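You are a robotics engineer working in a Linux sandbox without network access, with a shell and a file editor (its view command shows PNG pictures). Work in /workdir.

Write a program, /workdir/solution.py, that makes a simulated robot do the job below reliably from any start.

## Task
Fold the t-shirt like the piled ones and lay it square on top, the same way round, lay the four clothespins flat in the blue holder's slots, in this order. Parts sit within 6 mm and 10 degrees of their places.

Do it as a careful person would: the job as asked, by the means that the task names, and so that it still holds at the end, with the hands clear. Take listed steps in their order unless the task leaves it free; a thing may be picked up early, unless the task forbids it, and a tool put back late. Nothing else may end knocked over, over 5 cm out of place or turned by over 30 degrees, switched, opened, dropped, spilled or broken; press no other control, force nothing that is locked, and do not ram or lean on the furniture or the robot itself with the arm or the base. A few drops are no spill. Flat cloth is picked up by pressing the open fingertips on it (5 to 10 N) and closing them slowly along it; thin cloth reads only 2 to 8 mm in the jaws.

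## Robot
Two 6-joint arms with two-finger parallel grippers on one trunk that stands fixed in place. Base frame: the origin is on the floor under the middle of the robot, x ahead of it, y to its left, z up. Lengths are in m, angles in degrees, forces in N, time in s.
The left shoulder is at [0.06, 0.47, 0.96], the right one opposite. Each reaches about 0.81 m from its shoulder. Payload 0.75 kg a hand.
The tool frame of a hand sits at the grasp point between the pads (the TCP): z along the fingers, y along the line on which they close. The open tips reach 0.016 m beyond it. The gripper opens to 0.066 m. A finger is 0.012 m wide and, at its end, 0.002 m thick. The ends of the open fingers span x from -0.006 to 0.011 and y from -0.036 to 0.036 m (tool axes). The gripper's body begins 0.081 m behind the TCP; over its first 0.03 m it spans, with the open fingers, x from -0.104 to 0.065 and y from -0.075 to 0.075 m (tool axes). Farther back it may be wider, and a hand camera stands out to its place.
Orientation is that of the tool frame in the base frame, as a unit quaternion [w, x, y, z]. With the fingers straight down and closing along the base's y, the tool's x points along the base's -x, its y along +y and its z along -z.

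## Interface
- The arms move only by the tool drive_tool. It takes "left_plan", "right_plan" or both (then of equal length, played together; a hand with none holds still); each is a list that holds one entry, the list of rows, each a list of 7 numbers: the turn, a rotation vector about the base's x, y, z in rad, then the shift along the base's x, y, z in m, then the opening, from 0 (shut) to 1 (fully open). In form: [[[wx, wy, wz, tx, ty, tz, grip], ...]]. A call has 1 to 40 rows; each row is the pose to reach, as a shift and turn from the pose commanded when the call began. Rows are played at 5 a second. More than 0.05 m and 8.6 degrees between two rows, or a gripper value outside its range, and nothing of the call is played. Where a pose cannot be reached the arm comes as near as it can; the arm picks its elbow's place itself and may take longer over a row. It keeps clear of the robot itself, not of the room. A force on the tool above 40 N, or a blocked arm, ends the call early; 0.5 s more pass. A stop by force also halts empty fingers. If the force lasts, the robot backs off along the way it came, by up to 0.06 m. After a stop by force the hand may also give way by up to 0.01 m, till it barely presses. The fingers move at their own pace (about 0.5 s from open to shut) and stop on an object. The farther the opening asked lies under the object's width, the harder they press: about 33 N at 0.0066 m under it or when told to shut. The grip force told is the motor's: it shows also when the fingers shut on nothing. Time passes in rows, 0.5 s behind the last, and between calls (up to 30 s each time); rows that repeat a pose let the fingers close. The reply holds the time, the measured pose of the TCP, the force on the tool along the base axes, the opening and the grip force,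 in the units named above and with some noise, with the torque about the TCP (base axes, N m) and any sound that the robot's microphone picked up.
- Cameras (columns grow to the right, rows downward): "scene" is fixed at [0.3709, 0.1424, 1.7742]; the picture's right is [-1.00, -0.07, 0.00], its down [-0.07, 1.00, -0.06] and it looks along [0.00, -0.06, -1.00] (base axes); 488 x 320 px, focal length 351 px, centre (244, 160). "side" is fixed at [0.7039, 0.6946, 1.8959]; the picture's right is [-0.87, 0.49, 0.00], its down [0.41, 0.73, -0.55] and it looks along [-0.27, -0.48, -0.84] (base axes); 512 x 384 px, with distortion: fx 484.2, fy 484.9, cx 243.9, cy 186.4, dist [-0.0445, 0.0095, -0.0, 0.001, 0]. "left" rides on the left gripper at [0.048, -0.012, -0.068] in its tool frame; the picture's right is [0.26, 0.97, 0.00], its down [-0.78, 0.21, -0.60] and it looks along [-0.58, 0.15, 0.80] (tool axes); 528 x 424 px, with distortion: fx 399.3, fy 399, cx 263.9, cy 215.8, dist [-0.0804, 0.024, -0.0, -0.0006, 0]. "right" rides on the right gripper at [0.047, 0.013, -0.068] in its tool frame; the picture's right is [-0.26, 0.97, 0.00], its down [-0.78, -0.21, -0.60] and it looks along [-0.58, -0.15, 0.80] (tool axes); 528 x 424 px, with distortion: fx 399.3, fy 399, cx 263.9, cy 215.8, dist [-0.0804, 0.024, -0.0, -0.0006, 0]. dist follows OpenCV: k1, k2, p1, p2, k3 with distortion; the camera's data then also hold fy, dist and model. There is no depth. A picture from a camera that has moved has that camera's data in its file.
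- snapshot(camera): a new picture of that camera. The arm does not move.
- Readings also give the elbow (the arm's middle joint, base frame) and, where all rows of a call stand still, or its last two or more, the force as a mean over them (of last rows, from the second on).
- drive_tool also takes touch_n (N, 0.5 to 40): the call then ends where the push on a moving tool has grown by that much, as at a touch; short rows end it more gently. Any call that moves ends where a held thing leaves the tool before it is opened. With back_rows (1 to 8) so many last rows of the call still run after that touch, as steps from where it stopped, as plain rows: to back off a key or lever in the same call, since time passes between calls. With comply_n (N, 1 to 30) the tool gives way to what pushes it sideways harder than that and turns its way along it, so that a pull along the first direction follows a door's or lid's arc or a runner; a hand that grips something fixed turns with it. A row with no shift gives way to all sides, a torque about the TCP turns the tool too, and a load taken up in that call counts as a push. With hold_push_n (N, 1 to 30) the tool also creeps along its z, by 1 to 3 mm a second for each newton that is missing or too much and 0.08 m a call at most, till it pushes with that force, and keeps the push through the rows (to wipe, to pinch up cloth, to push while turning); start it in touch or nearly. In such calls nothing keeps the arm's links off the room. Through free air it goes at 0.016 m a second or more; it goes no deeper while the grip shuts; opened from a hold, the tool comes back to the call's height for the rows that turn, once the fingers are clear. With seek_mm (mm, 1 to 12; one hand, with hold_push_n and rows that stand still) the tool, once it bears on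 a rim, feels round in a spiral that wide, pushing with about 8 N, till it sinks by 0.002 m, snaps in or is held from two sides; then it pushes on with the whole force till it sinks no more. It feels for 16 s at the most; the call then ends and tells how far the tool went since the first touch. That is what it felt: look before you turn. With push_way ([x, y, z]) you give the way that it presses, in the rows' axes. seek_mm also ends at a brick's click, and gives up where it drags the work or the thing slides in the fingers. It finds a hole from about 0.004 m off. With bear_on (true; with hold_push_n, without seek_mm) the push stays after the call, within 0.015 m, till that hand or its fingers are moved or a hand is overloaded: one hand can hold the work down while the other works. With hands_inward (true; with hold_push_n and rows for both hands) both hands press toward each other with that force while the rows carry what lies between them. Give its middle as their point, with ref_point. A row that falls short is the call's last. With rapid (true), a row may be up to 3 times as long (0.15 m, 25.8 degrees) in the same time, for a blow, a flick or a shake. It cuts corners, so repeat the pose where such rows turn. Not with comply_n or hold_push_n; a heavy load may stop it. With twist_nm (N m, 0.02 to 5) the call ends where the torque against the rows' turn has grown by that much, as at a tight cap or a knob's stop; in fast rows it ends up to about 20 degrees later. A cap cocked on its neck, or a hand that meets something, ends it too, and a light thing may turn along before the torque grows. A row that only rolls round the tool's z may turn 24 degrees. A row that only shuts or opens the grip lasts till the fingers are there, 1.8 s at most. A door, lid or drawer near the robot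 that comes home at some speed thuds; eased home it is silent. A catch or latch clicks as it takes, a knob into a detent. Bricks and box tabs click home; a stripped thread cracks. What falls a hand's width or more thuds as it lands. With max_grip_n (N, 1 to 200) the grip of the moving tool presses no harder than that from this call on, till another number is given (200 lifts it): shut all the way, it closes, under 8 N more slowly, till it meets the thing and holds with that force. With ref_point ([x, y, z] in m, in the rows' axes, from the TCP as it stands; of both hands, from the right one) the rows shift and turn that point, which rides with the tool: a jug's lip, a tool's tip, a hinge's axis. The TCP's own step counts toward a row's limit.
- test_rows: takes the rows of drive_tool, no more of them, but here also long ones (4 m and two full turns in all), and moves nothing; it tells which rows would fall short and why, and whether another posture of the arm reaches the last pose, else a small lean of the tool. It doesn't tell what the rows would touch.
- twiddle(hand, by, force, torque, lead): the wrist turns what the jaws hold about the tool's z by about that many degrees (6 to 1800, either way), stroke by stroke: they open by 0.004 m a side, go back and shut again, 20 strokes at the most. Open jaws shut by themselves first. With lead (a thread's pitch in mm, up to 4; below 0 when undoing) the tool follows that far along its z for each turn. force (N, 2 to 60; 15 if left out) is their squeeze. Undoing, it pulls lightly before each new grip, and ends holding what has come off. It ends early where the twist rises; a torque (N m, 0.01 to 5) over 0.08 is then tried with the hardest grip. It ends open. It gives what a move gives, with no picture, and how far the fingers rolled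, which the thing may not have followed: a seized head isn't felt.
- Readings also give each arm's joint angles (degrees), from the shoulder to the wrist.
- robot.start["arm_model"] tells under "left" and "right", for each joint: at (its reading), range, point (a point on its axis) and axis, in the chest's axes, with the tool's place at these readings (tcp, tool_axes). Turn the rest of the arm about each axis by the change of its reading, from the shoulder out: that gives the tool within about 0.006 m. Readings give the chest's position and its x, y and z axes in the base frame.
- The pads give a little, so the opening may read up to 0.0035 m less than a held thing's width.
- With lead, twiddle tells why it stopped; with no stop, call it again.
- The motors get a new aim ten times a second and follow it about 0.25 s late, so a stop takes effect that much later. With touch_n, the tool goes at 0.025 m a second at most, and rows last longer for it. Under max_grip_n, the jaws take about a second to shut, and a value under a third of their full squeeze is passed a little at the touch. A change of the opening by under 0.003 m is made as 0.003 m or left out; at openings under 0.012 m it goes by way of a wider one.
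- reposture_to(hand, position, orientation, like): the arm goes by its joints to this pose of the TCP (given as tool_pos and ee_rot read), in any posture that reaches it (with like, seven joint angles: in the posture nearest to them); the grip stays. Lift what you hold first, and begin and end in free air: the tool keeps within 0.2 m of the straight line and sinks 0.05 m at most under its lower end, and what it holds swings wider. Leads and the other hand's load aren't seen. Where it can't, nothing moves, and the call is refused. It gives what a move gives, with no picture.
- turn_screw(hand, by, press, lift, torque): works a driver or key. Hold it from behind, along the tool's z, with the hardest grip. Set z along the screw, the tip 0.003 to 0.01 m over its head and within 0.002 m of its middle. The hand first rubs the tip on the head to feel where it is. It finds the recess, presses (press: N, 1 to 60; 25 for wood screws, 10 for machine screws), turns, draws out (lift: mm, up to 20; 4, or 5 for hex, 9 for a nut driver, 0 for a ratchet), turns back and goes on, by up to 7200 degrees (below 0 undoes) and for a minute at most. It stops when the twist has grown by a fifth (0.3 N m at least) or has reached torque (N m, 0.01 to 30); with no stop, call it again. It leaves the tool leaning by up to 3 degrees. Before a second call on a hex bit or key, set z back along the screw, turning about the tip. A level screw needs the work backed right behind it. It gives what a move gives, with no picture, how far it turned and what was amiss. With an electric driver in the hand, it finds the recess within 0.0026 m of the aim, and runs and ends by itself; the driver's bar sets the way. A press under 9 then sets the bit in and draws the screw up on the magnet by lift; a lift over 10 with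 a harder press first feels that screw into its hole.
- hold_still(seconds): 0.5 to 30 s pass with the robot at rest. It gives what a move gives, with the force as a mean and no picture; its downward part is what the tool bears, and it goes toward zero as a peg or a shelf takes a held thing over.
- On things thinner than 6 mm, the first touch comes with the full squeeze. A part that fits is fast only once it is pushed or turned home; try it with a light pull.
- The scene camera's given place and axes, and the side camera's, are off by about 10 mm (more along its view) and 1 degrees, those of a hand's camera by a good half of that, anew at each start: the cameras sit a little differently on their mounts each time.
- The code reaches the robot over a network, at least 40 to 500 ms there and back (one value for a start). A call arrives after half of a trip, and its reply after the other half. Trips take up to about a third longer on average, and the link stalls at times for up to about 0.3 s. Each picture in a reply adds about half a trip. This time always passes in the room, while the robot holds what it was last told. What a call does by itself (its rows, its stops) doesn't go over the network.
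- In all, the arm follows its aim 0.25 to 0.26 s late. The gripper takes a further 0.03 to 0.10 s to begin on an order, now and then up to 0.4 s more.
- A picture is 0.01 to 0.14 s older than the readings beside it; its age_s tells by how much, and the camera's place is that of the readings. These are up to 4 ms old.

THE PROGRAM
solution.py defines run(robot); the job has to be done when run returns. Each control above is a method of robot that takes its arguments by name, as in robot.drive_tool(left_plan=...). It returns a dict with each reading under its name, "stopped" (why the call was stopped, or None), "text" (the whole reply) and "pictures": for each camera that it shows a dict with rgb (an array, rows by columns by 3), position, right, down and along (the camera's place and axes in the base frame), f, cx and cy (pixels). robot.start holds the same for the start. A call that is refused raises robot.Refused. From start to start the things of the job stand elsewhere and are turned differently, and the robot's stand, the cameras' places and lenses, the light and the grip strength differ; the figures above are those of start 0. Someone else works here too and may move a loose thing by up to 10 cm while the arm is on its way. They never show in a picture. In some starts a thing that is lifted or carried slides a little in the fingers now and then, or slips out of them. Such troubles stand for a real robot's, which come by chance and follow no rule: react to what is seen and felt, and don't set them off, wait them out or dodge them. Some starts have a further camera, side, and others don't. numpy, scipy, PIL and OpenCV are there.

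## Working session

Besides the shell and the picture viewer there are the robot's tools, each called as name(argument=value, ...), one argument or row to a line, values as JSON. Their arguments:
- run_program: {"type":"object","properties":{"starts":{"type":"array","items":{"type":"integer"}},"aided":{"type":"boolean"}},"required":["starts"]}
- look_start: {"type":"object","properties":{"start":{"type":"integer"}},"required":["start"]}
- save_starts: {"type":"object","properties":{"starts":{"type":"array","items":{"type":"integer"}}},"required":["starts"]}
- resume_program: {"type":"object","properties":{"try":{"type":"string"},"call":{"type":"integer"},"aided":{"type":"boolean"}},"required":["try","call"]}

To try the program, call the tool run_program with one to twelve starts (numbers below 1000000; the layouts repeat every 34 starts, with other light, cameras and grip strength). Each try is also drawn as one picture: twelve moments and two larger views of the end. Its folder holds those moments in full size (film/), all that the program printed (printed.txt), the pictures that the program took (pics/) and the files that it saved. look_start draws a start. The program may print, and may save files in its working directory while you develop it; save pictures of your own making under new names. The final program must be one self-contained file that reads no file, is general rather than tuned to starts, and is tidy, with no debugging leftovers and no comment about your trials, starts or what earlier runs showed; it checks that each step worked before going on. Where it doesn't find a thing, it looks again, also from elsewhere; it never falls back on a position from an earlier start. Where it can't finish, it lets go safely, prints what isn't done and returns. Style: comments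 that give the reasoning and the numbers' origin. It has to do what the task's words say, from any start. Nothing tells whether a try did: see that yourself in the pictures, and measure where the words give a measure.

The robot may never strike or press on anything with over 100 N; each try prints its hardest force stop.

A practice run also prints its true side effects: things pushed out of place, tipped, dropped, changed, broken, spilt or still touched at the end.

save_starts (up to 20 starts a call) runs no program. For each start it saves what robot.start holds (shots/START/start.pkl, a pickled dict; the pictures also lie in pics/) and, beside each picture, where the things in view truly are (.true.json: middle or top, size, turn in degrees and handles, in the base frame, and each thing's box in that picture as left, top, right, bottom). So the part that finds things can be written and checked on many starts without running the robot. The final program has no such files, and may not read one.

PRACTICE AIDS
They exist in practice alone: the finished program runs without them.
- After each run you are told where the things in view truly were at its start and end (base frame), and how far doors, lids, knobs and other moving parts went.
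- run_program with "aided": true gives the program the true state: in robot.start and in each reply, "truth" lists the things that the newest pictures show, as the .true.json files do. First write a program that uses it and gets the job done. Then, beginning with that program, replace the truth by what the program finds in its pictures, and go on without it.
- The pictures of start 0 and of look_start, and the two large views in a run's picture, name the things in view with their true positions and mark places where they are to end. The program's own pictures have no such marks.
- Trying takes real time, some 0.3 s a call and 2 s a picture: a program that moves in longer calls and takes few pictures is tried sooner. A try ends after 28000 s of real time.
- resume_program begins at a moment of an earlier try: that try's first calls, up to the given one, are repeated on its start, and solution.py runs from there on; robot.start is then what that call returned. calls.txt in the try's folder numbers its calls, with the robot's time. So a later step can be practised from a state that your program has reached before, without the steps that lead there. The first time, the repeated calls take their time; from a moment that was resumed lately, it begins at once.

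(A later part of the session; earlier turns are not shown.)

```bash
cd /workdir; cat dev/f8_pins.py; cat dev/hooks.py dev/y6.py dev/y7.py
```

```text
# ---------------------------------------------------------------- pins

PIN_GRIP = 0.008                       # fingertips over a pin's underside: they hold its upper half
PIN_OPENING = 0.03                     # 7 mm to spare on either side of a pin
PIN_FORCE = 15                         # half the full squeeze: ample for a few grams, and a pin's jaws stay shut
OVER_RIBS = HOLDER_TOP + 0.005         # fingertips that open below the holder's top wedge in the slot
PIN_REACH = 0.64                       # farther from a shoulder, the fingers lean too much to take a pin squarely


def clearance(pin, polygons, half=0.042):
    """How far a pin's axis stays outside all of some convex polygons."""
    points = np.array([pin(u, 0)[:2] for u in (-half, 0, half)])
    return min((signed_distance(points, polygon).min() for polygon in polygons), default=1.0)


def holds_pin(arm):
    return 0.007 < arm.gap < 0.021


class Pins:
    """The work on the clothespins. The right arm does it; the left one brings in those that lie too far for it."""

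    def __init__(self, left, right, scene):
        self.left, self.right, self.scene = left, right, scene
        self.missed = []               # where a pick has failed
        self.things = [(scene.shirt, SHIRT), (scene.holder, HOLDER), (scene.pile, PILE)]

    def off_holder(self, pin):
        return signed_distance(self.scene.holder.local([pin.origin]), HOLDER)[0]

    def on_table(self, pins):
        """Those of some pins that lie neither on the holder nor, as a part of the print may seem to, on the pile."""
        return [pin for pin in pins
                if self.off_holder(pin) > 0.005 and signed_distance(self.scene.pile.local([pin.origin]), PILE)[0] > -0.01]

    def trouble(self, pin):
        """Pins near the holder go first, and pins that could not be picked last."""
        return self.off_holder(pin) + sum(apart(pin.origin, other.origin) < 0.018 for other in self.missed)

    def arm_for(self, pin):
        return self.left if self.right.distance(pin.origin) > max(PIN_REACH, self.left.distance(pin.origin)) else self.right

    def look(self, arm, place, height=0.0):
        """A close picture of a pin or a slot. Both are seen the same way, so that the errors cancel."""
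        arm.rise(0.12)
        return arm.view(place(0, 0, height), 0.23, arm.easy_yaw(place.origin, place.yaw))

    def note_loose(self, picture, near):
        """Bring the list of loose pins up to date with a picture."""
        seen = self.on_table(find_pins(picture, near, 0.14))
        self.scene.loose = seen + [pin for pin in self.scene.loose
                                   if not nearest(seen, pin.origin, 0.018) and apart(pin.origin, near) > 0.018]

    def search(self, count):
        """Look over the table till this many loose pins are known."""
        for pictures in scan(self.right, self.scene.shirt):
            self.scene.holder = find_holder(pictures) or self.scene.holder
            self.scene.loose, sure = map(self.on_table, pins_in(pictures))
            if len(sure) >= count:
                self.scene.loose = sure
                return

    def pick(self, arm, pin, height=0.0):
        """Lift the pin at or near a frame. Returns how it lies in the hand, or None if it was not got."""
        for _ in range(3):
            picture = self.look(arm, pin, height)
            self.note_loose(picture, pin.origin)
            seen = nearest(find_pins(picture, pin.origin, 0.08, height), pin.origin, 0.025)
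            if not seen:
                return None
            shift, pin = apart(seen.origin, pin.origin), seen
            if shift < 0.012:
                break
        yaw = arm.easy_yaw(pin.origin, pin.yaw)
        tip, R = arm.reaching(pin(0, 0, height + PIN_GRIP), tool_axes(yaw))
        arm.move([(tip + UP * 0.05, R)], PIN_OPENING / FULL_GAP)
        arm.lower(tip, R, [0.028, 0.014, 0.005, 0.0])
        if arm.tip[2] < tip[2] + 0.005:                        # else a finger stands on something
            arm.set_gap(0, max_grip_n=PIN_FORCE)
        ahead = (pin.origin - arm.tip) @ unit(yaw)             # sideways, the jaws centre it
        lean = np.degrees(np.arctan2(arm.axes[:, 2] @ unit(yaw), -arm.axes[2, 2]))
        arm.rise(0.05)
        if not holds_pin(arm):
            arm.set_gap(PIN_OPENING)
            self.missed.append(pin)
            return None
        self.scene.loose = [other for other in self.scene.loose if apart(other.origin, pin.origin) > 0.018]
        return ahead, lean

    def put(self, arm, grip, place, height):
        """Lay the held pin at a frame, with the fingertips this high. True unless it slipped out on the way."""
        ahead, lean = grip
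        yaw = arm.easy_yaw(place.origin, place.yaw)
        tip, R = arm.reaching(place(0, 0, height) - unit(yaw) * ahead, tool_axes(yaw, lean))
        # Carried low, a pin that slips does not bounce far; near the pile it has to go higher.
        clear = signed_distance(self.scene.pile.local(np.linspace(arm.tip, tip, 12)), PILE).min()
        level = 0.05 if clear > 0.07 else 0.13
        arm.rise(level)
        arm.travel(np.r_[tip[:2], TABLE + level], R)
        arm.lower(tip, R, [0.025, 0.015])
        if not holds_pin(arm):
            arm.set_gap(PIN_OPENING)
            return False
        arm.lower(tip, R, [0.008, 0.003, 0.0])
        for higher in (0.004, 0.008, 0.012, 0.016):
            arm.set_gap(0.026)
            if arm.gap > 0.0235:
                break
            # Wider than a slot it does not open: the fingers are between the ribs, and would lift the holder.
            arm.set_gap(0, max_grip_n=PIN_FORCE)
            arm.move([(tip + UP * higher, R)])
        else:
            arm.set_gap(PIN_OPENING)
        arm.move([(arm.tip + UP * up, R) for up in (0.015, 0.05)], pace=0.5)
        return True

    def set_aside(self, pin, areas=()):
        """Move a pin to free table in the right arm's reach, out of some areas if possible."""
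        arm = self.arm_for(pin)
        taken = [footprint(thing) for thing in self.things + [(other, PIN) for other in self.scene.loose if other is not pin]]
        points = self.scene.holder.grid(0.3, 0.012).reshape(-1, 3)
        spots = [frame_at(point, yaw) for point in points[signed_distance(points[:, :2], self.scene.table) < 0] for yaw in (0, 90)
                 if point[0] > 0.26 and max(arm.distance(point), self.right.distance(point)) < PIN_REACH - 0.01]
        spots = [spot for spot in spots if clearance(spot, taken, 0.03) > 0.026]           # room for the fingers
        spot = max(spots, key=lambda spot: min(clearance(spot, areas), 0.05) - apart(spot.origin, pin.origin) / 20, default=None)
        if not spot or arm is self.right and clearance(spot, areas) < clearance(pin, areas) + 0.01:
            return False
        if arm is self.left:
            self.right.park()
        grip = self.pick(arm, pin)
        if grip and self.put(arm, grip, spot, PIN_GRIP + 0.002):
            self.note_loose(self.look(arm, spot), spot.origin)
        if arm is self.left:
            arm.park()
        return True

    def clear_away(self, areas):
        """Move the loose pins out of some areas, as far as there is room for them elsewhere."""
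        for _ in range(10):
            if len(self.scene.loose) < 4:
                self.search(4)
            in_the_way = sorted((pin for pin in self.scene.loose if clearance(pin, areas) < 0), key=lambda pin: clearance(pin, areas))
            if not any(self.set_aside(pin, areas) for pin in in_the_way):
                return

    def check_holder(self):
        """Look at the holder. Returns its empty slots, and the pins that lie on it but not in a slot."""
        for _ in range(4):
            picture = self.look(self.right, self.scene.holder.shifted(0, 0, 90), SLOT_FLOOR)
            seen = find_holder([picture])
            if not seen:
                self.search(4)
                continue
            shift, self.scene.holder = apart(seen.origin, self.scene.holder.origin), seen
            if shift < 0.012:
                break
        else:
            raise Unfinished("the holder was not found")
        self.note_loose(picture, self.scene.holder.origin)
        astray = [pin for pin in find_pins(picture, self.scene.holder.origin, 0.11, SLOT_FLOOR) if self.off_holder(pin) < 0.005]
        empty = []
        for slot in slots_of(self.scene.holder):
            # A seated pin has 3 mm of play; the rest of these margins is for the measurement.
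            astray = [pin for pin in astray if (abs(slot.local([pin(-0.03, 0), pin(0.03, 0)])) > [0.034, 0.0048]).any()]
            if picture.sample(picture.kinds["wood"], slot(np.linspace(-0.04, 0.04, 40)[:, None, None],
                                                          np.linspace(-0.006, 0.006, 7)[:, None], 0.014)).mean() < 0.1:
                empty.append(slot)
        return empty, astray

    def fill_holder(self):
        right = self.right
        for _ in range(16):
            empty, astray = self.check_holder()
            mark(self, "holder", (self.scene.holder, empty, astray))
            if astray:
                # It goes to the nearest slot that holds no other pin.
                pin, slots = astray[0], slots_of(self.scene.holder)
                under = [slot for slot in slots if abs(slot.local(pin.origin)[1]) < 0.012]
                slot, grip = nearest(under + empty or slots, pin.origin, 1.0), self.pick(right, pin, OVER_RIBS - PIN_GRIP - 0.002)
            elif not empty:
                return
            else:
                if not self.scene.loose:
                    self.search(len(empty))
                pin = min(self.scene.loose, key=self.trouble, default=None)
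                if not pin or self.arm_for(pin) is self.left and self.set_aside(pin):
                    continue
                slot, grip = empty[0], self.pick(right, pin)
            if grip:
                self.put(right, grip, slot, OVER_RIBS)
        raise Unfinished("not all clothespins lie in the holder's slots")
JOB = {}; PINS = True
def staged(cls, name, tag):
    f = getattr(cls, name)
    def g(self, *a):
        stage(tag if isinstance(tag, str) else tag(*a)); JOB[cls.__name__] = self; return f(self, *a)
    setattr(cls, name, g)
for n, t in dict(fold_side=lambda s, side: 'L' if side > 0 else 'R', bring_in_right_cuff='D', bring_in_strip='W', fold_hem='H', turn_round='T', lay_on_pile='Y').items(): staged(Folding, n, t)
_sp = Folding.slide_pile
def slide_pile(self, *a):
    if STAGE[0] == 'T': stage('M')
    return _sp(self, *a)
Folding.slide_pile = slide_pile
staged(Scene, '__init__', 'S'); staged(Pins, 'clear_away', 'K'); staged(Pins, 'fill_holder', 'P')
def true_piles():
    return [tf(t).shifted(0, 0, 90) for t in sorted(thing('folded orange t-shirt'), key=lambda t: -t['centre'][2])]
def beauty(job, tag):
    R, P = job.right, job.scene.pile; stage(tag)
    R.view(P(-0.02, 0, 0.06), 0.36, P.yaw, -22); T = true_piles()
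    if T: T = Frame(*T[0].origin[:2], wrap(T[0].yaw, 180)); report(T, tag); log('  centre', err(frame_at(thing('orange t-shirt')[0]['centre'], 0), T)[:2], 'pile', err(T, job.home), 'believed', err(P, T), 'lower', [err(t, T, 180) for t in true_piles()[1:]])
    if tag in 'EF': R.view(P(0, 0, 0.06), 0.27, P.yaw + 75, 45); R.rise(0.2)
_ret = Folding.return_pile
def return_pile(self):
    beauty(self, 'E')
    stage('B')
    try: _ret(self)
    finally: beauty(self, 'F')
Folding.return_pile = return_pile
def mark(job, tag, F):
    robot = job.right.robot
    if tag == 'holder':
        F, empty, astray = F; HT = thing('blue holder')
        if HT: HT = tf(HT[0]); log('holder', err(F, HT, 180), len(empty), [err(p, HT.shifted(0, 0, 90), 180) for p in astray], 'true', [(*err(tf(t), HT.shifted(0, 0, 90), 180), round((t['centre'][2] - TABLE) * 1000), t['tilt']) for t in thing('clothespin') if apart(t['centre'], HT.origin) < 0.08])
    elif tag == 'tuck': log('  tuck', F)
    elif tag in ('length', 'beyond', 'skew', 'out'): log('  ', tag, round(F * 1000))
    elif tag == 'pile': log('pile', err(F, job.home), [err(t, F, 180) for t in true_piles()])
    elif isinstance(job, Folding):
        name = STAGE[0] + tag; fixed(robot, 'side', name)
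        if not thing('orange t-shirt'): fixed(robot, 'scene', name + 's')
        report(F, name)
        if tag not in ('corner', 'cuff'): show(job.left, tag, F); show(job.right, tag, F)
_pinch = pinch
def pinch(grips):
    ok = _pinch(grips)
    for arm, grip in grips.items(): show(arm, f'pinch {ok}', frame_at(grip.edge, grip.inward))
    return ok
_edge = Picture.cloth_edge
def cloth_edge(self, near, inward, h):
    e = _edge(self, near, inward, h); log('  edge', None if e is None else round(1000 * frame_at(near, inward).local(e)[0], 1)); return e
Picture.cloth_edge = cloth_edge
_fit = fit_outline
def fit_outline(ps, kind, frame, polygon, *a, **k):
    f = _fit(ps, kind, frame, polygon, *a, **k)
    if kind == 'cloth': log('  fit', err(f, frame), (np.ptp(f.outline, axis=0) * 1000).round(), round(f.support, 2), f.origin[:2].round(3), round(f.yaw, 1))
    return f
fit_outline.__defaults__ = None
_pick = Pins.pick
def pick(self, arm, pin, *a):
    m = _pick(self, arm, pin, *a); log('pick', arm.side, pin.origin[:2].round(3), m and (round(m[0] * 1000, 1), round(m[1])), arm.gap); return m
Pins.pick = pick
Pins.fill_holder = (lambda f: lambda self: PINS and f(self))(Pins.fill_holder)
_run = run
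@guarded
def run(robot):
    globals().update(VARIANTS.get(start_id(robot), {})); log(VARIANTS.get(start_id(robot))); stage('C'); _run(robot)
A_ = dict(PINS=False); B_ = dict(PINS=False, BUNDLE_PINCH=Pinch(FULL_GAP, 14, 0.018, 0.033), BITE=0.037)
VARIANTS = {1: A_, 0: A_, 26: A_, 10: A_, 5: A_, 27: A_, 13: A_, 15: {}, 21: B_, 22: B_, 23: B_, 4: B_}
VARIANTS = {}
CONDS = [(6, 0.024), (14, 0.024), (24, 0.024), (14, 0.008), (24, 0.008)]
@guarded
def run(robot):
    reading = dict(robot.start); stage('C')
    left, right = Arm(robot, "left", reading), Arm(robot, "right", reading)
    scene = Scene(right, survey_shirt(robot, left, right))
    folding, pins = Folding(left, right, scene), Pins(left, right, scene)
    pins.clear_away(folding.work_areas())
    log('loose', [(p.origin[:2].round(3), round(clearance(p, folding.work_areas()), 3)) for p in scene.loose])
    stage('M'); home = scene.pile; goal = folding.laying_place()
    # keep off the flat shirt
    while signed_distance(np.array([goal.origin[:2]]), touching(home, scene.shirt, SHIRT))[0] < 0.01 and apart(goal.origin, home.origin) > 0.03:
        goal = between(home, goal, 0.93)
    def state():
        for _ in range(2):
            right.reading.update(robot.snapshot(camera='right')); TRUTH[0] = right.reading.get('truth'); P = true_piles()
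            if len(P) == 2: break
            right.view(scene.pile(-0.04, 0, PILE_TOP), 0.36, scene.pile.yaw, -20)
        P = [Frame(*p.origin[:2], wrap(p.yaw, 180)) for p in P]; scene.pile = P[0]
        return P[0], P[0].local(P[1].origin) * 1000
    right.view(home(-0.04, 0, PILE_TOP), 0.36, home.yaw, -20)
    top, low = state(); k = start_id(robot)
    for i in range(15):
        push, step = CONDS[(i + k) % len(CONDS)]
        for name, to in (('in', goal), ('out', home)):
            yaw = right.away((top.origin + to.origin) / 2); beyond = max(right.distance(to.origin), right.distance(top.origin), 0.71) - 0.71
            slide(right, [frame_at(at.origin, yaw).shifted(-beyond, 0) for at in (top, to)], PILE_TOP, push, step)
            F = JOINTS[-2]['F']; t0, l0 = top, low; top, low = state()
            log('DRAG', name, push, step, 'moved', round(apart(t0.origin, top.origin) * 1000), 'of', round(apart(t0.origin, to.origin) * 1000), 'turn', round(top.yaw - t0.yaw), 'shear', round(np.linalg.norm(low - l0)), (low).round(), 'F', F)
            if np.linalg.norm(low) > 75: return right.park()
    right.park()
```

```bash
cd /workdir; cat dev/dbg.py; cat mock.py; cat mockall.sh; cat flatstat.py; cat layouts.txt | head -40
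```

```text
import pickle, time, traceback
LOG = open('log.txt', 'w')
np.set_printoptions(suppress=True, linewidth=170, precision=4, legacy='1.25')
def log(*a): print(*a, file=LOG, flush=True)
TRUTH = [None]; COUNT = [0]; JOINTS = []
def thing(name):
    return [t for t in TRUTH[0] or [] if t['name'] == name]
def true_frame(truth):
    sh = [t for t in truth if t['name'] == 'orange t-shirt'][0]
    oc = np.array(sh['own_corners']); o = (oc[0] + oc[1]) / 2
    return Frame(o[0], o[1], heading_of(np.array(sh['neck']) - o))
def err(a, b, per=360):
    return None if a is None or b is None else (*(b.local(a.origin) * 1000).round(1).tolist(), float(round(wrap(a.yaw - b.yaw, per), 1)))
def tf(t): return Frame(*t['centre'][:2], t['yaw'])
def report(S, tag):
    sh = thing('orange t-shirt')
    if not sh: return
    sh = sh[0]
    log('>>', tag, [tuple(int(round(1000 * x)) for x in [*S.local(np.array(p)), p[2] - TABLE]) for p in sh['own_corners'] + [sh['neck']]], sh['lies_open'], round((sh['top_z'] - TABLE) * 1000))
def keep(p, tag, at=None):
    pic = dict(rgb=p.rgb, f=p.K[0, 0], fy=p.K[1, 1], cx=p.K[0, 2], cy=p.K[1, 2], dist=p.dist, position=p.place, right=p.axes[:, 0], down=p.axes[:, 1], along=p.axes[:, 2])
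    pickle.dump(dict(pic=pic, truth=TRUTH[0], at=at, extra={k: v for k, v in vars(p).items() if k not in ('rgb', 'kinds', 'pins')}), open(f'{tag}.pkl', 'wb'))
    return p
def fixed(robot, cam, tag):
    if cam not in robot.start['pictures']: cam = 'scene'
    r = robot.snapshot(camera=cam); TRUTH[0] = r.get('truth'); return keep(Picture(r['pictures'][cam]), tag)
def show(arm, tag, S=None):
    r = arm.reading; tip = arm.tip
    if S is not None: tip = np.r_[S.local(tip), tip[2] - TABLE]
    log(f"{tag} t={r['clock']} {arm.side[0]} tip={(tip*1000).round(1)} z={arm.axes[:,2].round(2)} q={np.degrees(arm.joints).round()} F={arm.force} gap={arm.gap} {(r.get('stopped') or '')[:70]}")
STAGE = ['s']
def stage(name): STAGE[0] = name; COUNT[0] = 0; log('==', name)
_look = Arm.look
def look(self):
    p = _look(self); TRUTH[0] = self.reading.get('truth'); tag = f'{STAGE[0]}{COUNT[0]}'; COUNT[0] += 1
    log('  pic', tag, self.side); return keep(p, tag, p.on_plane([[264, 130]], TABLE)[0])
Arm.look = look
_move = move
def move(ways, *a, **k):
    before = {arm: (arm.joints, arm.slack.copy(), arm.tip) for arm in ways}
    ok = _move(ways, *a, **k)
    for arm, way in ways.items():
        miss = np.linalg.norm(arm.tip - way[-1][0]); text = arm.reading['text'].split('\n')
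        goal = inverse(arm.side, *way[-1], arm.joints + arm.offsets) - arm.offsets
        JOINTS.append(dict(side=arm.side, q0=before[arm][0], s0=before[arm][1], goal=goal, q=arm.joints, s=arm.slack.copy(), n=len(way), opt=k, ok=ok, d=way[-1][0] - before[arm][2], miss=arm.tip - way[-1][0], F=arm.force))
        if miss > 0.02 or not ok: log('   SHORT', arm.side, round(miss, 3), way[-1][0].round(3), (arm.reading['stopped'] or '')[:90], [l[:5] + l[55:170] for l in text if 'short' in l][:1])
    return ok
def guarded(job):
    def run(robot):
        try: job(robot)
        except Exception as e: log(traceback.format_exc()); print('ERR', repr(e)[:200])
        pickle.dump(JOINTS, open('joints.pkl', 'wb'))
    return run
"""mock.py layouts.. : runs the final parts on an ideal robot with flat drawn things; reports joint limits and clearances"""
import sys,glob,pickle,traceback,os
for f in sorted(glob.glob('dev/f[1-9]*.py')): exec(open(f).read())
import lay
np.set_printoptions(suppress=True,linewidth=170,precision=3,legacy='1.25')

def mark(job,tag,F):
    pass
ST=pickle.load(open('shots/0/start.pkl','rb'))
BODY=np.array([[x,y,z] for x in np.linspace(-.104,.065,9) for y in np.linspace(-.075,.075,7) for z in(-.081,-.111) if abs(x)<.035 or abs(y)<.035])-TIP
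class Mock:
    def __init__(s,l):
        s.start=ST; s.q={k:np.radians(ST[k+'_joint angles'])[[0,1,3,4,5,6]] for k in SHOULDER}; s.cmd={k:forward(k,s.q[k]) for k in SHOULDER}
        s.gap={k:.066 for k in SHOULDER}; s.cloth=(l['S'],SHIRT); s.pile=l['P']; s.holder=frame_at(l['holder'][0]['centre'],l['holder'][0]['yaw'])
        s.pins=[frame_at(t['centre'],t['yaw']) for t in l['pins']]; s.held=None; s.stage='C'; s.worst={}; s.calls=s.pics=s.rows=0
        s.mount={}
        for k in SHOULDER:
            p=Picture(ST['pictures'][k]); w,x,y,z=ST[k+'_ee_rot']; R=Rotation.from_quat([x,y,z,w]).as_matrix(); s.mount[k]=R.T@(p.place-ST[k+'_tool_pos']),R.T@p.axes
    def note(s,key,v):
        k=(s.stage,key); s.worst[k]=max(s.worst.get(k,-9e9),v)
    def read(s):
        r={'stopped':None,'text':'','clock':0}
        for k,q in s.q.items():
            t,R=forward(k,q); x,y,z,w=Rotation.from_matrix(R).as_quat()
            r.update({k+'_tool_pos':t-R@TIP,k+'_ee_rot':[w,x,y,z],k+'_finger_gap':s.gap[k],k+'_contact_force':[0,0,0],k+'_joint angles':np.degrees(np.insert(q,2,0))})
        return r
    def drive_tool(s,left_plan=None,right_plan=None,**o):
        s.calls+=1; plans={k:np.array(p[0]) for k,p in(('left',left_plan),('right',right_plan)) if p}; n=len(next(iter(plans.values()))); assert n<=40; s.rows+=n; c0=dict(s.cmd)
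        for i in range(n):
            for k,rows in plans.items():
                row=rows[i]; prev=rows[i-1] if i else np.zeros(7); assert 0<=row[6]<=1,row
                assert np.linalg.norm(row[3:6]-prev[3:6])<=.05 and np.degrees(np.linalg.norm(rotvec(turn(row[:3])@turn(prev[:3]).T)))<=8.6
                t0,R0=c0[k]; R=turn(row[:3])@R0; t=t0-R0@TIP+row[3:6]+R@TIP; s.cmd[k]=t,R
                g=inverse(k,t,R,s.q[k]); q=np.clip(s.q[k],g-DEAD_BAND,g+DEAD_BAND); step=np.degrees(abs(q-s.q[k]).max()); s.q[k]=q; d=np.degrees(q); t,R=forward(k,q); K=k[0]
                if os.environ.get('QQ')==s.stage and k=='left' and len(plans)==2: print('   ',d.round(),t.round(2),R[:,2].round(2))
                if abs(d[5])>165: s.note(K+'J7',abs(d[5]))
                if d[1]>70: s.note(K+'J2',d[1])
                if abs(d[3])>150: s.note(K+'J5',abs(d[3]))
                if abs(d[4])>110: s.note(K+'J6',abs(d[4]))
                if step>22: s.note(K+'step',step)
                if np.linalg.norm(t-s.cmd[k][0])>.02: s.note(K+'short',np.linalg.norm(t-s.cmd[k][0])*1000)
                B=t+BODY@R.T; low=B[:,2].min()-TABLE
                if low<.015: s.note(K+'low',-low*1000)
                if t[0]<.255 and t[2]<.9: s.note(K+'near',-t[0]*1000)
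                if row[6]<.02 and s.gap[k]>.02 or (row[6]<.02 and s.gap[k]>0.0136):
                    p=nearest(s.pins,t,.012) if s.stage in 'KP' and t[2]<.76 else None
                    if p: s.held=p; s.by=k; s.trace.append(k[0]); s.pins.remove(p); s.rel=(R.T@(p.origin-t),R.T@p.u); s.gap[k]=.0135
                    else: s.gap[k]=.004
                elif row[6]>=.02:
                    s.gap[k]=row[6]*.066
                    if s.held and k==s.by: s.pins.append(frame_at(t+R@s.rel[0],heading_of(R@s.rel[1]))); s.held=None
            (tl,Rl),(tr,Rr)=(forward(k,s.q[k]) for k in('left','right'))
            if np.linalg.norm(tl-tr)<.35:
                G=BODY
                dd=np.linalg.norm((tl+G@Rl.T)[:,None]-(tr+G@Rr.T),axis=-1).min()
                if dd<.03: s.note('hands',-dd*1000)
        if os.environ.get('Q')==s.stage: print(n,*[np.degrees(s.q[k]).round().astype(int) for k in plans],*[forward(k,s.q[k])[0].round(2) for k in plans])
        return s.read()
    def hold_still(s,seconds): return s.read()
    def snapshot(s,camera):
        s.pics+=1; d=dict(ST['pictures'][camera])
        if camera!='scene':
            t,R=forward(camera,s.q[camera]); A=R@s.mount[camera][1]; d.update(position=t+R@(s.mount[camera][0]-TIP),right=A[:,0],down=A[:,1],along=A[:,2])
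        p=Picture(d); im=np.zeros_like(p.rgb)+np.uint8([190,190,140])
        def draw(F,P,h,c):
            pts=np.concatenate([np.linspace(a,b,12) for a,b in zip(P,np.roll(P,-1,0))]); W=F(pts[:,:1],pts[:,1:],h)
            if ((W-p.place)@p.axes[:,2]).min()>.02: cv2.fillPoly(im,[(p.pixels(W)*16).astype(np.int32)],c,cv2.LINE_AA,4)
        draw(*s.cloth,.003,(200,110,40)); draw(s.pile,PILE,.03,(200,110,40))
        for h in(.001,.013): draw(s.holder,HOLDER,h,(40,70,140))
        for q in s.pins: draw(q,PIN,.008 if apart(q.origin,s.holder.origin)>.07 else .014,(190,155,90))
        if camera!='scene':
            m=cv2.erode(finger_mask(p,s.mount[camera],s.gap[camera]).astype(np.uint8),np.ones((9,9),np.uint8)); im[m>0]=20
        d['rgb']=im; s.last=im; return {**s.read(),'pictures':{camera:d}}
def after(cls,name,fn):
    f=getattr(cls,name)
    def g(self,*a):
        r=f(self,*a); fn(self,*a); return r
    setattr(cls,name,g)
after(Folding,'tuck_side',lambda self,sh,side: setattr(M,'cloth',(M.cloth[0],HALF_FOLDED if side>0 else STRIP)))
_slide=slide
def slide(arm,st,*a):
    _slide(arm,st,*a)
    if arm.side=='right': M.pile=frame_at(M.pile.origin+st[-1].origin-st[0].origin,M.pile.yaw); return
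    F,P=M.cloth; F=st[-1].shifted(*st[0].local(F.origin),F.yaw-st[0].yaw)
    if os.environ.get('NOISE'): F=F.shifted(*RNG.normal(0,.006,2),RNG.normal(0,5 if P is PILE else 1))
    M.cloth=F,P
_ce=Folding.carry_end
def ce(self,held,st):
    _ce(self,held,st)
    if M.stage=="H" and len(st)==12: M.cloth=(st[-1][0].shifted(0.262-0.434,0),(STRIP).clip([0.25,-1],1))
Folding.carry_end=ce
_fh=Folding.fold_hem
def fh(self,*a):
    b=_fh(self,*a); M.cloth=(b,PILE); return b
Folding.fold_hem=fh
after(Folding,'lay_on_pile',lambda self,*a: setattr(M,'cloth',(Frame(2,2,0),PILE)))
def staged(cls,name,tag):
    f=getattr(cls,name)
    def g(self,*a):
        M.stage=tag if isinstance(tag,str) else tag(*a); return f(self,*a)
    setattr(cls,name,g)
for n,t in dict(fold_side=lambda s,side:'L' if side>0 else 'R',bring_in_right_cuff='D',bring_in_strip='W',fold_hem='H',turn_round='T',lay_on_pile='Y',return_pile='B').items(): staged(Folding,n,t)
_mp=Scene.measure_pile
def mp(self,*a):
    if M.stage=='B': M.pile=self.pile; M.trace.append(round(apart(self.pile.origin,M.home.origin)*1000))
    return _mp(self,*a)
Scene.measure_pile=mp
LL=lay.layouts(); RNG=np.random.default_rng(int(os.environ.get('NOISE',0)))
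for k in map(int,sys.argv[1:]) if sys.argv[1:] else range(34):
    l=LL[k]
    if l['P'] is None or len(l['pins'])<4 or not l['holder']: print(k,'incomplete'); continue
    M=Mock(l); rd=M.read(); L,R=Arm(M,'left',rd),Arm(M,'right',rd); info=[]
    M.trace=[]; M.home=l['P']
    try:
        if os.environ.get('FULL'):
            S=survey_shirt(M,L,R); M.stage='S'; sc=Scene(R,S)
        else:
            L.mount,R.mount=M.mount['left'],M.mount['right']; sc=Scene.__new__(Scene); vars(sc).update(right=R,shirt=l['S'],pile=l['P'],holder=M.holder,loose=list(M.pins),table=footprint((l['S'],SHIRT),(M.holder,HOLDER),(l['P'],PILE),*((p,PIN) for p in M.pins))); R.park(); L.park()
        F,K=Folding(L,R,sc),Pins(L,R,sc); before=list(M.pins); P=sc.pile
        M.stage='K'; K.clear_away(F.work_areas()); R.park(); info+=['parked',sum(p not in before for p in M.pins),'in',[round(c*1000) for p in M.pins if (c:=min(signed_distance(np.array([p(u,0)[:2] for u in(-.045,0,.045)]),a).min() for a in F.work_areas()))<0],'y',round(F.strip_place.origin[1],2)]
        if os.environ.get('KONLY'): raise Unfinished
        if os.environ.get('BONLY'): sc.pile=F.laying_place(); M.cloth=(Frame(2,2,0),PILE)
        else: F.fold_and_lay(); stand_clear([L,R])
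        if not os.environ.get('NOB'): F.return_pile()
        if os.environ.get('FULL'): M.stage='P'; K.fill_holder(); R.park()
    except Unfinished as e: info.append(str(e))
    except Exception as e: info.append(traceback.format_exc()[-500:]); cv2.imwrite('pics/a.png',M.last[...,::-1])
    print(k,*info,M.trace,M.calls,M.pics,M.rows,{a+':'+b:round(v) for (a,b),v in M.worst.items()},flush=True)
(python3 mock.py $(seq 0 16) & python3 mock.py $(seq 17 33); wait) | sort -n | cut -c1-200
exec(open('off.py').read())
from multiprocessing import Pool
def shape(picture,pin,height):
    step=0.0005
    wood = picture.sample(picture.kinds["wood"], pin.grid(0.05, step, height + PIN_TOP)) > 0.5
    wood=wood[:,100-30:100+31]; rows=wood[wood.any(1)]
    if not len(rows): return 0,0
    width=rows.shape[1]-rows.argmax(1)-rows[:,::-1].argmax(1)
    return (width-rows.sum(1)).sum()*.25, np.median(width)*.5
def one(f):
    cv2.setNumThreads(1)
    D=pickle.load(open(f,'rb')); p=Picture(D['pic']); p.hidden=D['extra']['hidden']; out=[]
    if p.place[2]>TABLE+.28: return out
    c=p.on_plane([[264,150]],TABLE)[0]
    for t in [t for t in D['truth'] or [] if t['name']=='clothespin']:
        F=tf(t); P=F(PIN[:,:1]*1.1,PIN[:,1:]*1.6,.008); P=np.r_[P,(P+np.roll(P,1,0))/2]; px=p.pixels(P).astype(int)
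        if (px<3).any() or (px>[524,420]).any() or p.hidden[px[:,1],px[:,0]].any() or apart(F.origin,c)>.06 or t['centre'][2]<.74: continue
        h=SLOT_FLOOR if t['centre'][2]>.751 else 0; g=measure_pin(p,F,h)
        if g: out.append((f,h,t['tilt'],abs(np.degrees(np.arctan2(F.local(p.place)[1],p.place[2]-TABLE))),*shape(p,g,h)))
    return out
fs=[f for pat in sys.argv[1:] for f in sorted(glob.glob(pat))]
R=[r for o in Pool(2).map(one,fs) for r in o]; A=np.array([r[1:] for r in R])
for h in (0,SLOT_FLOOR):
  for lo,hi in((0,3),(3,6),(6,10),(10,15)):
    m=(A[:,0]==h)&(A[:,1]<6)&(A[:,2]>=lo)&(A[:,2]<hi)
    if m.any(): print(h,lo,hi,m.sum(),'hollow',np.percentile(A[m,3],[0,2,50,100]),'width',np.percentile(A[m,4],[0,50,98,100]))
for r in R:
    if r[2]>6: print(r[0][5:],*np.round(r[2:],1))
0 ['scene', 'right', 'left', 'side'] [0.3709 0.1424 1.7742] 351.0 [0.3191, 0.1541, 1.0552] [0.3244, -0.1383, 0.9888] [0.06, 0.47, 0.0] [0.0001, 0.0, 0.9599]
     orange t-shirt [0.581, 0.391, 0.742]   [[0.353, 0.22, 0.742], [0.346, 0.553, 0.742], [0.691, 0.646, 0.743], [0.701, 0.141, 0.743]] [0.784, 0.395, 0.742]
     blue holder [0.405, -0.156, 0.746] [0.132, 0.106, 0.013] -85.0  
     clothespin [0.363, -0.016, 0.748] [0.084, 0.016, 0.016] 87.0  
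     clothespin [0.309, -0.093, 0.748] [0.084, 0.016, 0.016] 89.0  
     clothespin [0.469, -0.035, 0.748] [0.084, 0.016, 0.016] 138.0  
     clothespin [0.467, 0.111, 0.748] [0.084, 0.016, 0.016] -178.0  
     folded orange t-shirt [0.677, -0.062, 0.771] [0.189, 0.229, 0.021] -59.0  
     folded orange t-shirt [0.682, -0.057, 0.75] [0.189, 0.229, 0.021] -61.0  
1 ['scene', 'right', 'left', 'side'] [0.5395 0.2255 2.0682] 439.6 [0.3334, 0.1188, 0.9881] [0.3671, -0.1993, 1.0256] [0.06, 0.47, 0.0] [0.0, 0.0001, 0.9601]
     orange t-shirt [0.561, 0.237, 0.742]   [[0.328, 0.073, 0.742], [0.331, 0.406, 0.742], [0.679, 0.488, 0.743], [0.673, -0.017, 0.743]] [0.764, 0.235, 0.742]
     blue holder [0.384, -0.305, 0.746] [0.132, 0.106, 0.013] -81.0  
     clothespin [0.339, -0.029, 0.748] [0.084, 0.016, 0.016] 104.0  
     clothespin [0.297, -0.139, 0.748] [0.084, 0.016, 0.016] -79.0  
     clothespin [0.369, -0.146, 0.748] [0.084, 0.016, 0.016] 60.0  
     clothespin [0.422, -0.015, 0.748] [0.084, 0.016, 0.016] -81.0  
     folded orange t-shirt [0.612, -0.222, 0.771] [0.189, 0.229, 0.021] -100.0  
     folded orange t-shirt [0.622, -0.224, 0.75] [0.189, 0.229, 0.021] -103.0  
2 ['scene', 'right', 'left', 'side'] [0.3623 0.0764 1.7391] 292.4 [0.2704, 0.1047, 1.0716] [0.3709, -0.1914, 1.0133] [0.06, 0.47, 0.0] [-0.0001, 0.0001, 0.9599]
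     orange t-shirt [0.568, 0.251, 0.742]   [[0.337, 0.084, 0.742], [0.337, 0.417, 0.742], [0.683, 0.503, 0.743], [0.683, -0.002, 0.743]] [0.771, 0.251, 0.742]
     blue holder [0.438, -0.229, 0.746] [0.132, 0.106, 0.013] 90.0  
     clothespin [0.355, -0.104, 0.748] [0.084, 0.016, 0.016] 86.0  
     clothespin [0.433, 0.002, 0.748] [0.084, 0.016, 0.016] 1.0  
     clothespin [0.422, -0.072, 0.748] [0.084, 0.016, 0.016] 112.0  
     clothespin [0.49, -0.103, 0.748] [0.084, 0.016, 0.016] -110.0  
     folded orange t-shirt [0.66, -0.131, 0.771] [0.189, 0.229, 0.021] -93.0  
     folded orange t-shirt [0.67, -0.131, 0.75] [0.189, 0.229, 0.021] -95.0  
3 ['scene', 'right', 'left', 'side'] [ 0.5274 -0.0984  1.705 ] 407.7 [0.2796, 0.0745, 1.071] [0.3533, -0.2719, 1.019] [0.06, 0.47, 0.0] [-0.0001, -0.0002, 0.9599]
     orange t-shirt [0.529, 0.22, 0.742]   [[0.301, 0.049, 0.742], [0.294, 0.382, 0.742], [0.639, 0.475, 0.743], [0.649, -0.03, 0.743]] [0.732, 0.224, 0.742]
     blue holder [0.382, -0.278, 0.746] [0.132, 0.106, 0.013] -179.0  
     clothespin [0.299, -0.152, 0.748] [0.084, 0.016, 0.016] 86.0  
     clothespin [0.26, -0.214, 0.748] [0.084, 0.016, 0.016] 98.0  
     clothespin [0.332, -0.046, 0.748] [0.084, 0.016, 0.016] -66.0  
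     clothespin [0.418, -0.129, 0.748] [0.084, 0.016, 0.016] 59.0  
     folded orange t-shirt [0.617, -0.207, 0.771] [0.189, 0.229, 0.021] -73.0  
     folded orange t-shirt [0.627, -0.196, 0.75] [0.189, 0.229, 0.021] -76.0  
4 ['scene', 'right', 'left', 'side'] [0.6949 0.0664 2.051 ] 439.6 [0.284, 0.0551, 1.0752] [0.3707, -0.245, 1.0037] [0.06, 0.47, 0.0] [-0.0, 0.0001, 0.9599]
     orange t-shirt [0.58, 0.223, 0.742]   [[0.338, 0.072, 0.742], [0.36, 0.404, 0.742], [0.711, 0.467, 0.743], [0.678, -0.037, 0.743]] [0.782, 0.209, 0.742]
     blue holder [0.375, -0.303, 0.746] [0.132, 0.106, 0.013] -95.0  
     clothespin [0.343, -0.095, 0.748] [0.084, 0.016, 0.016] 103.0  
```

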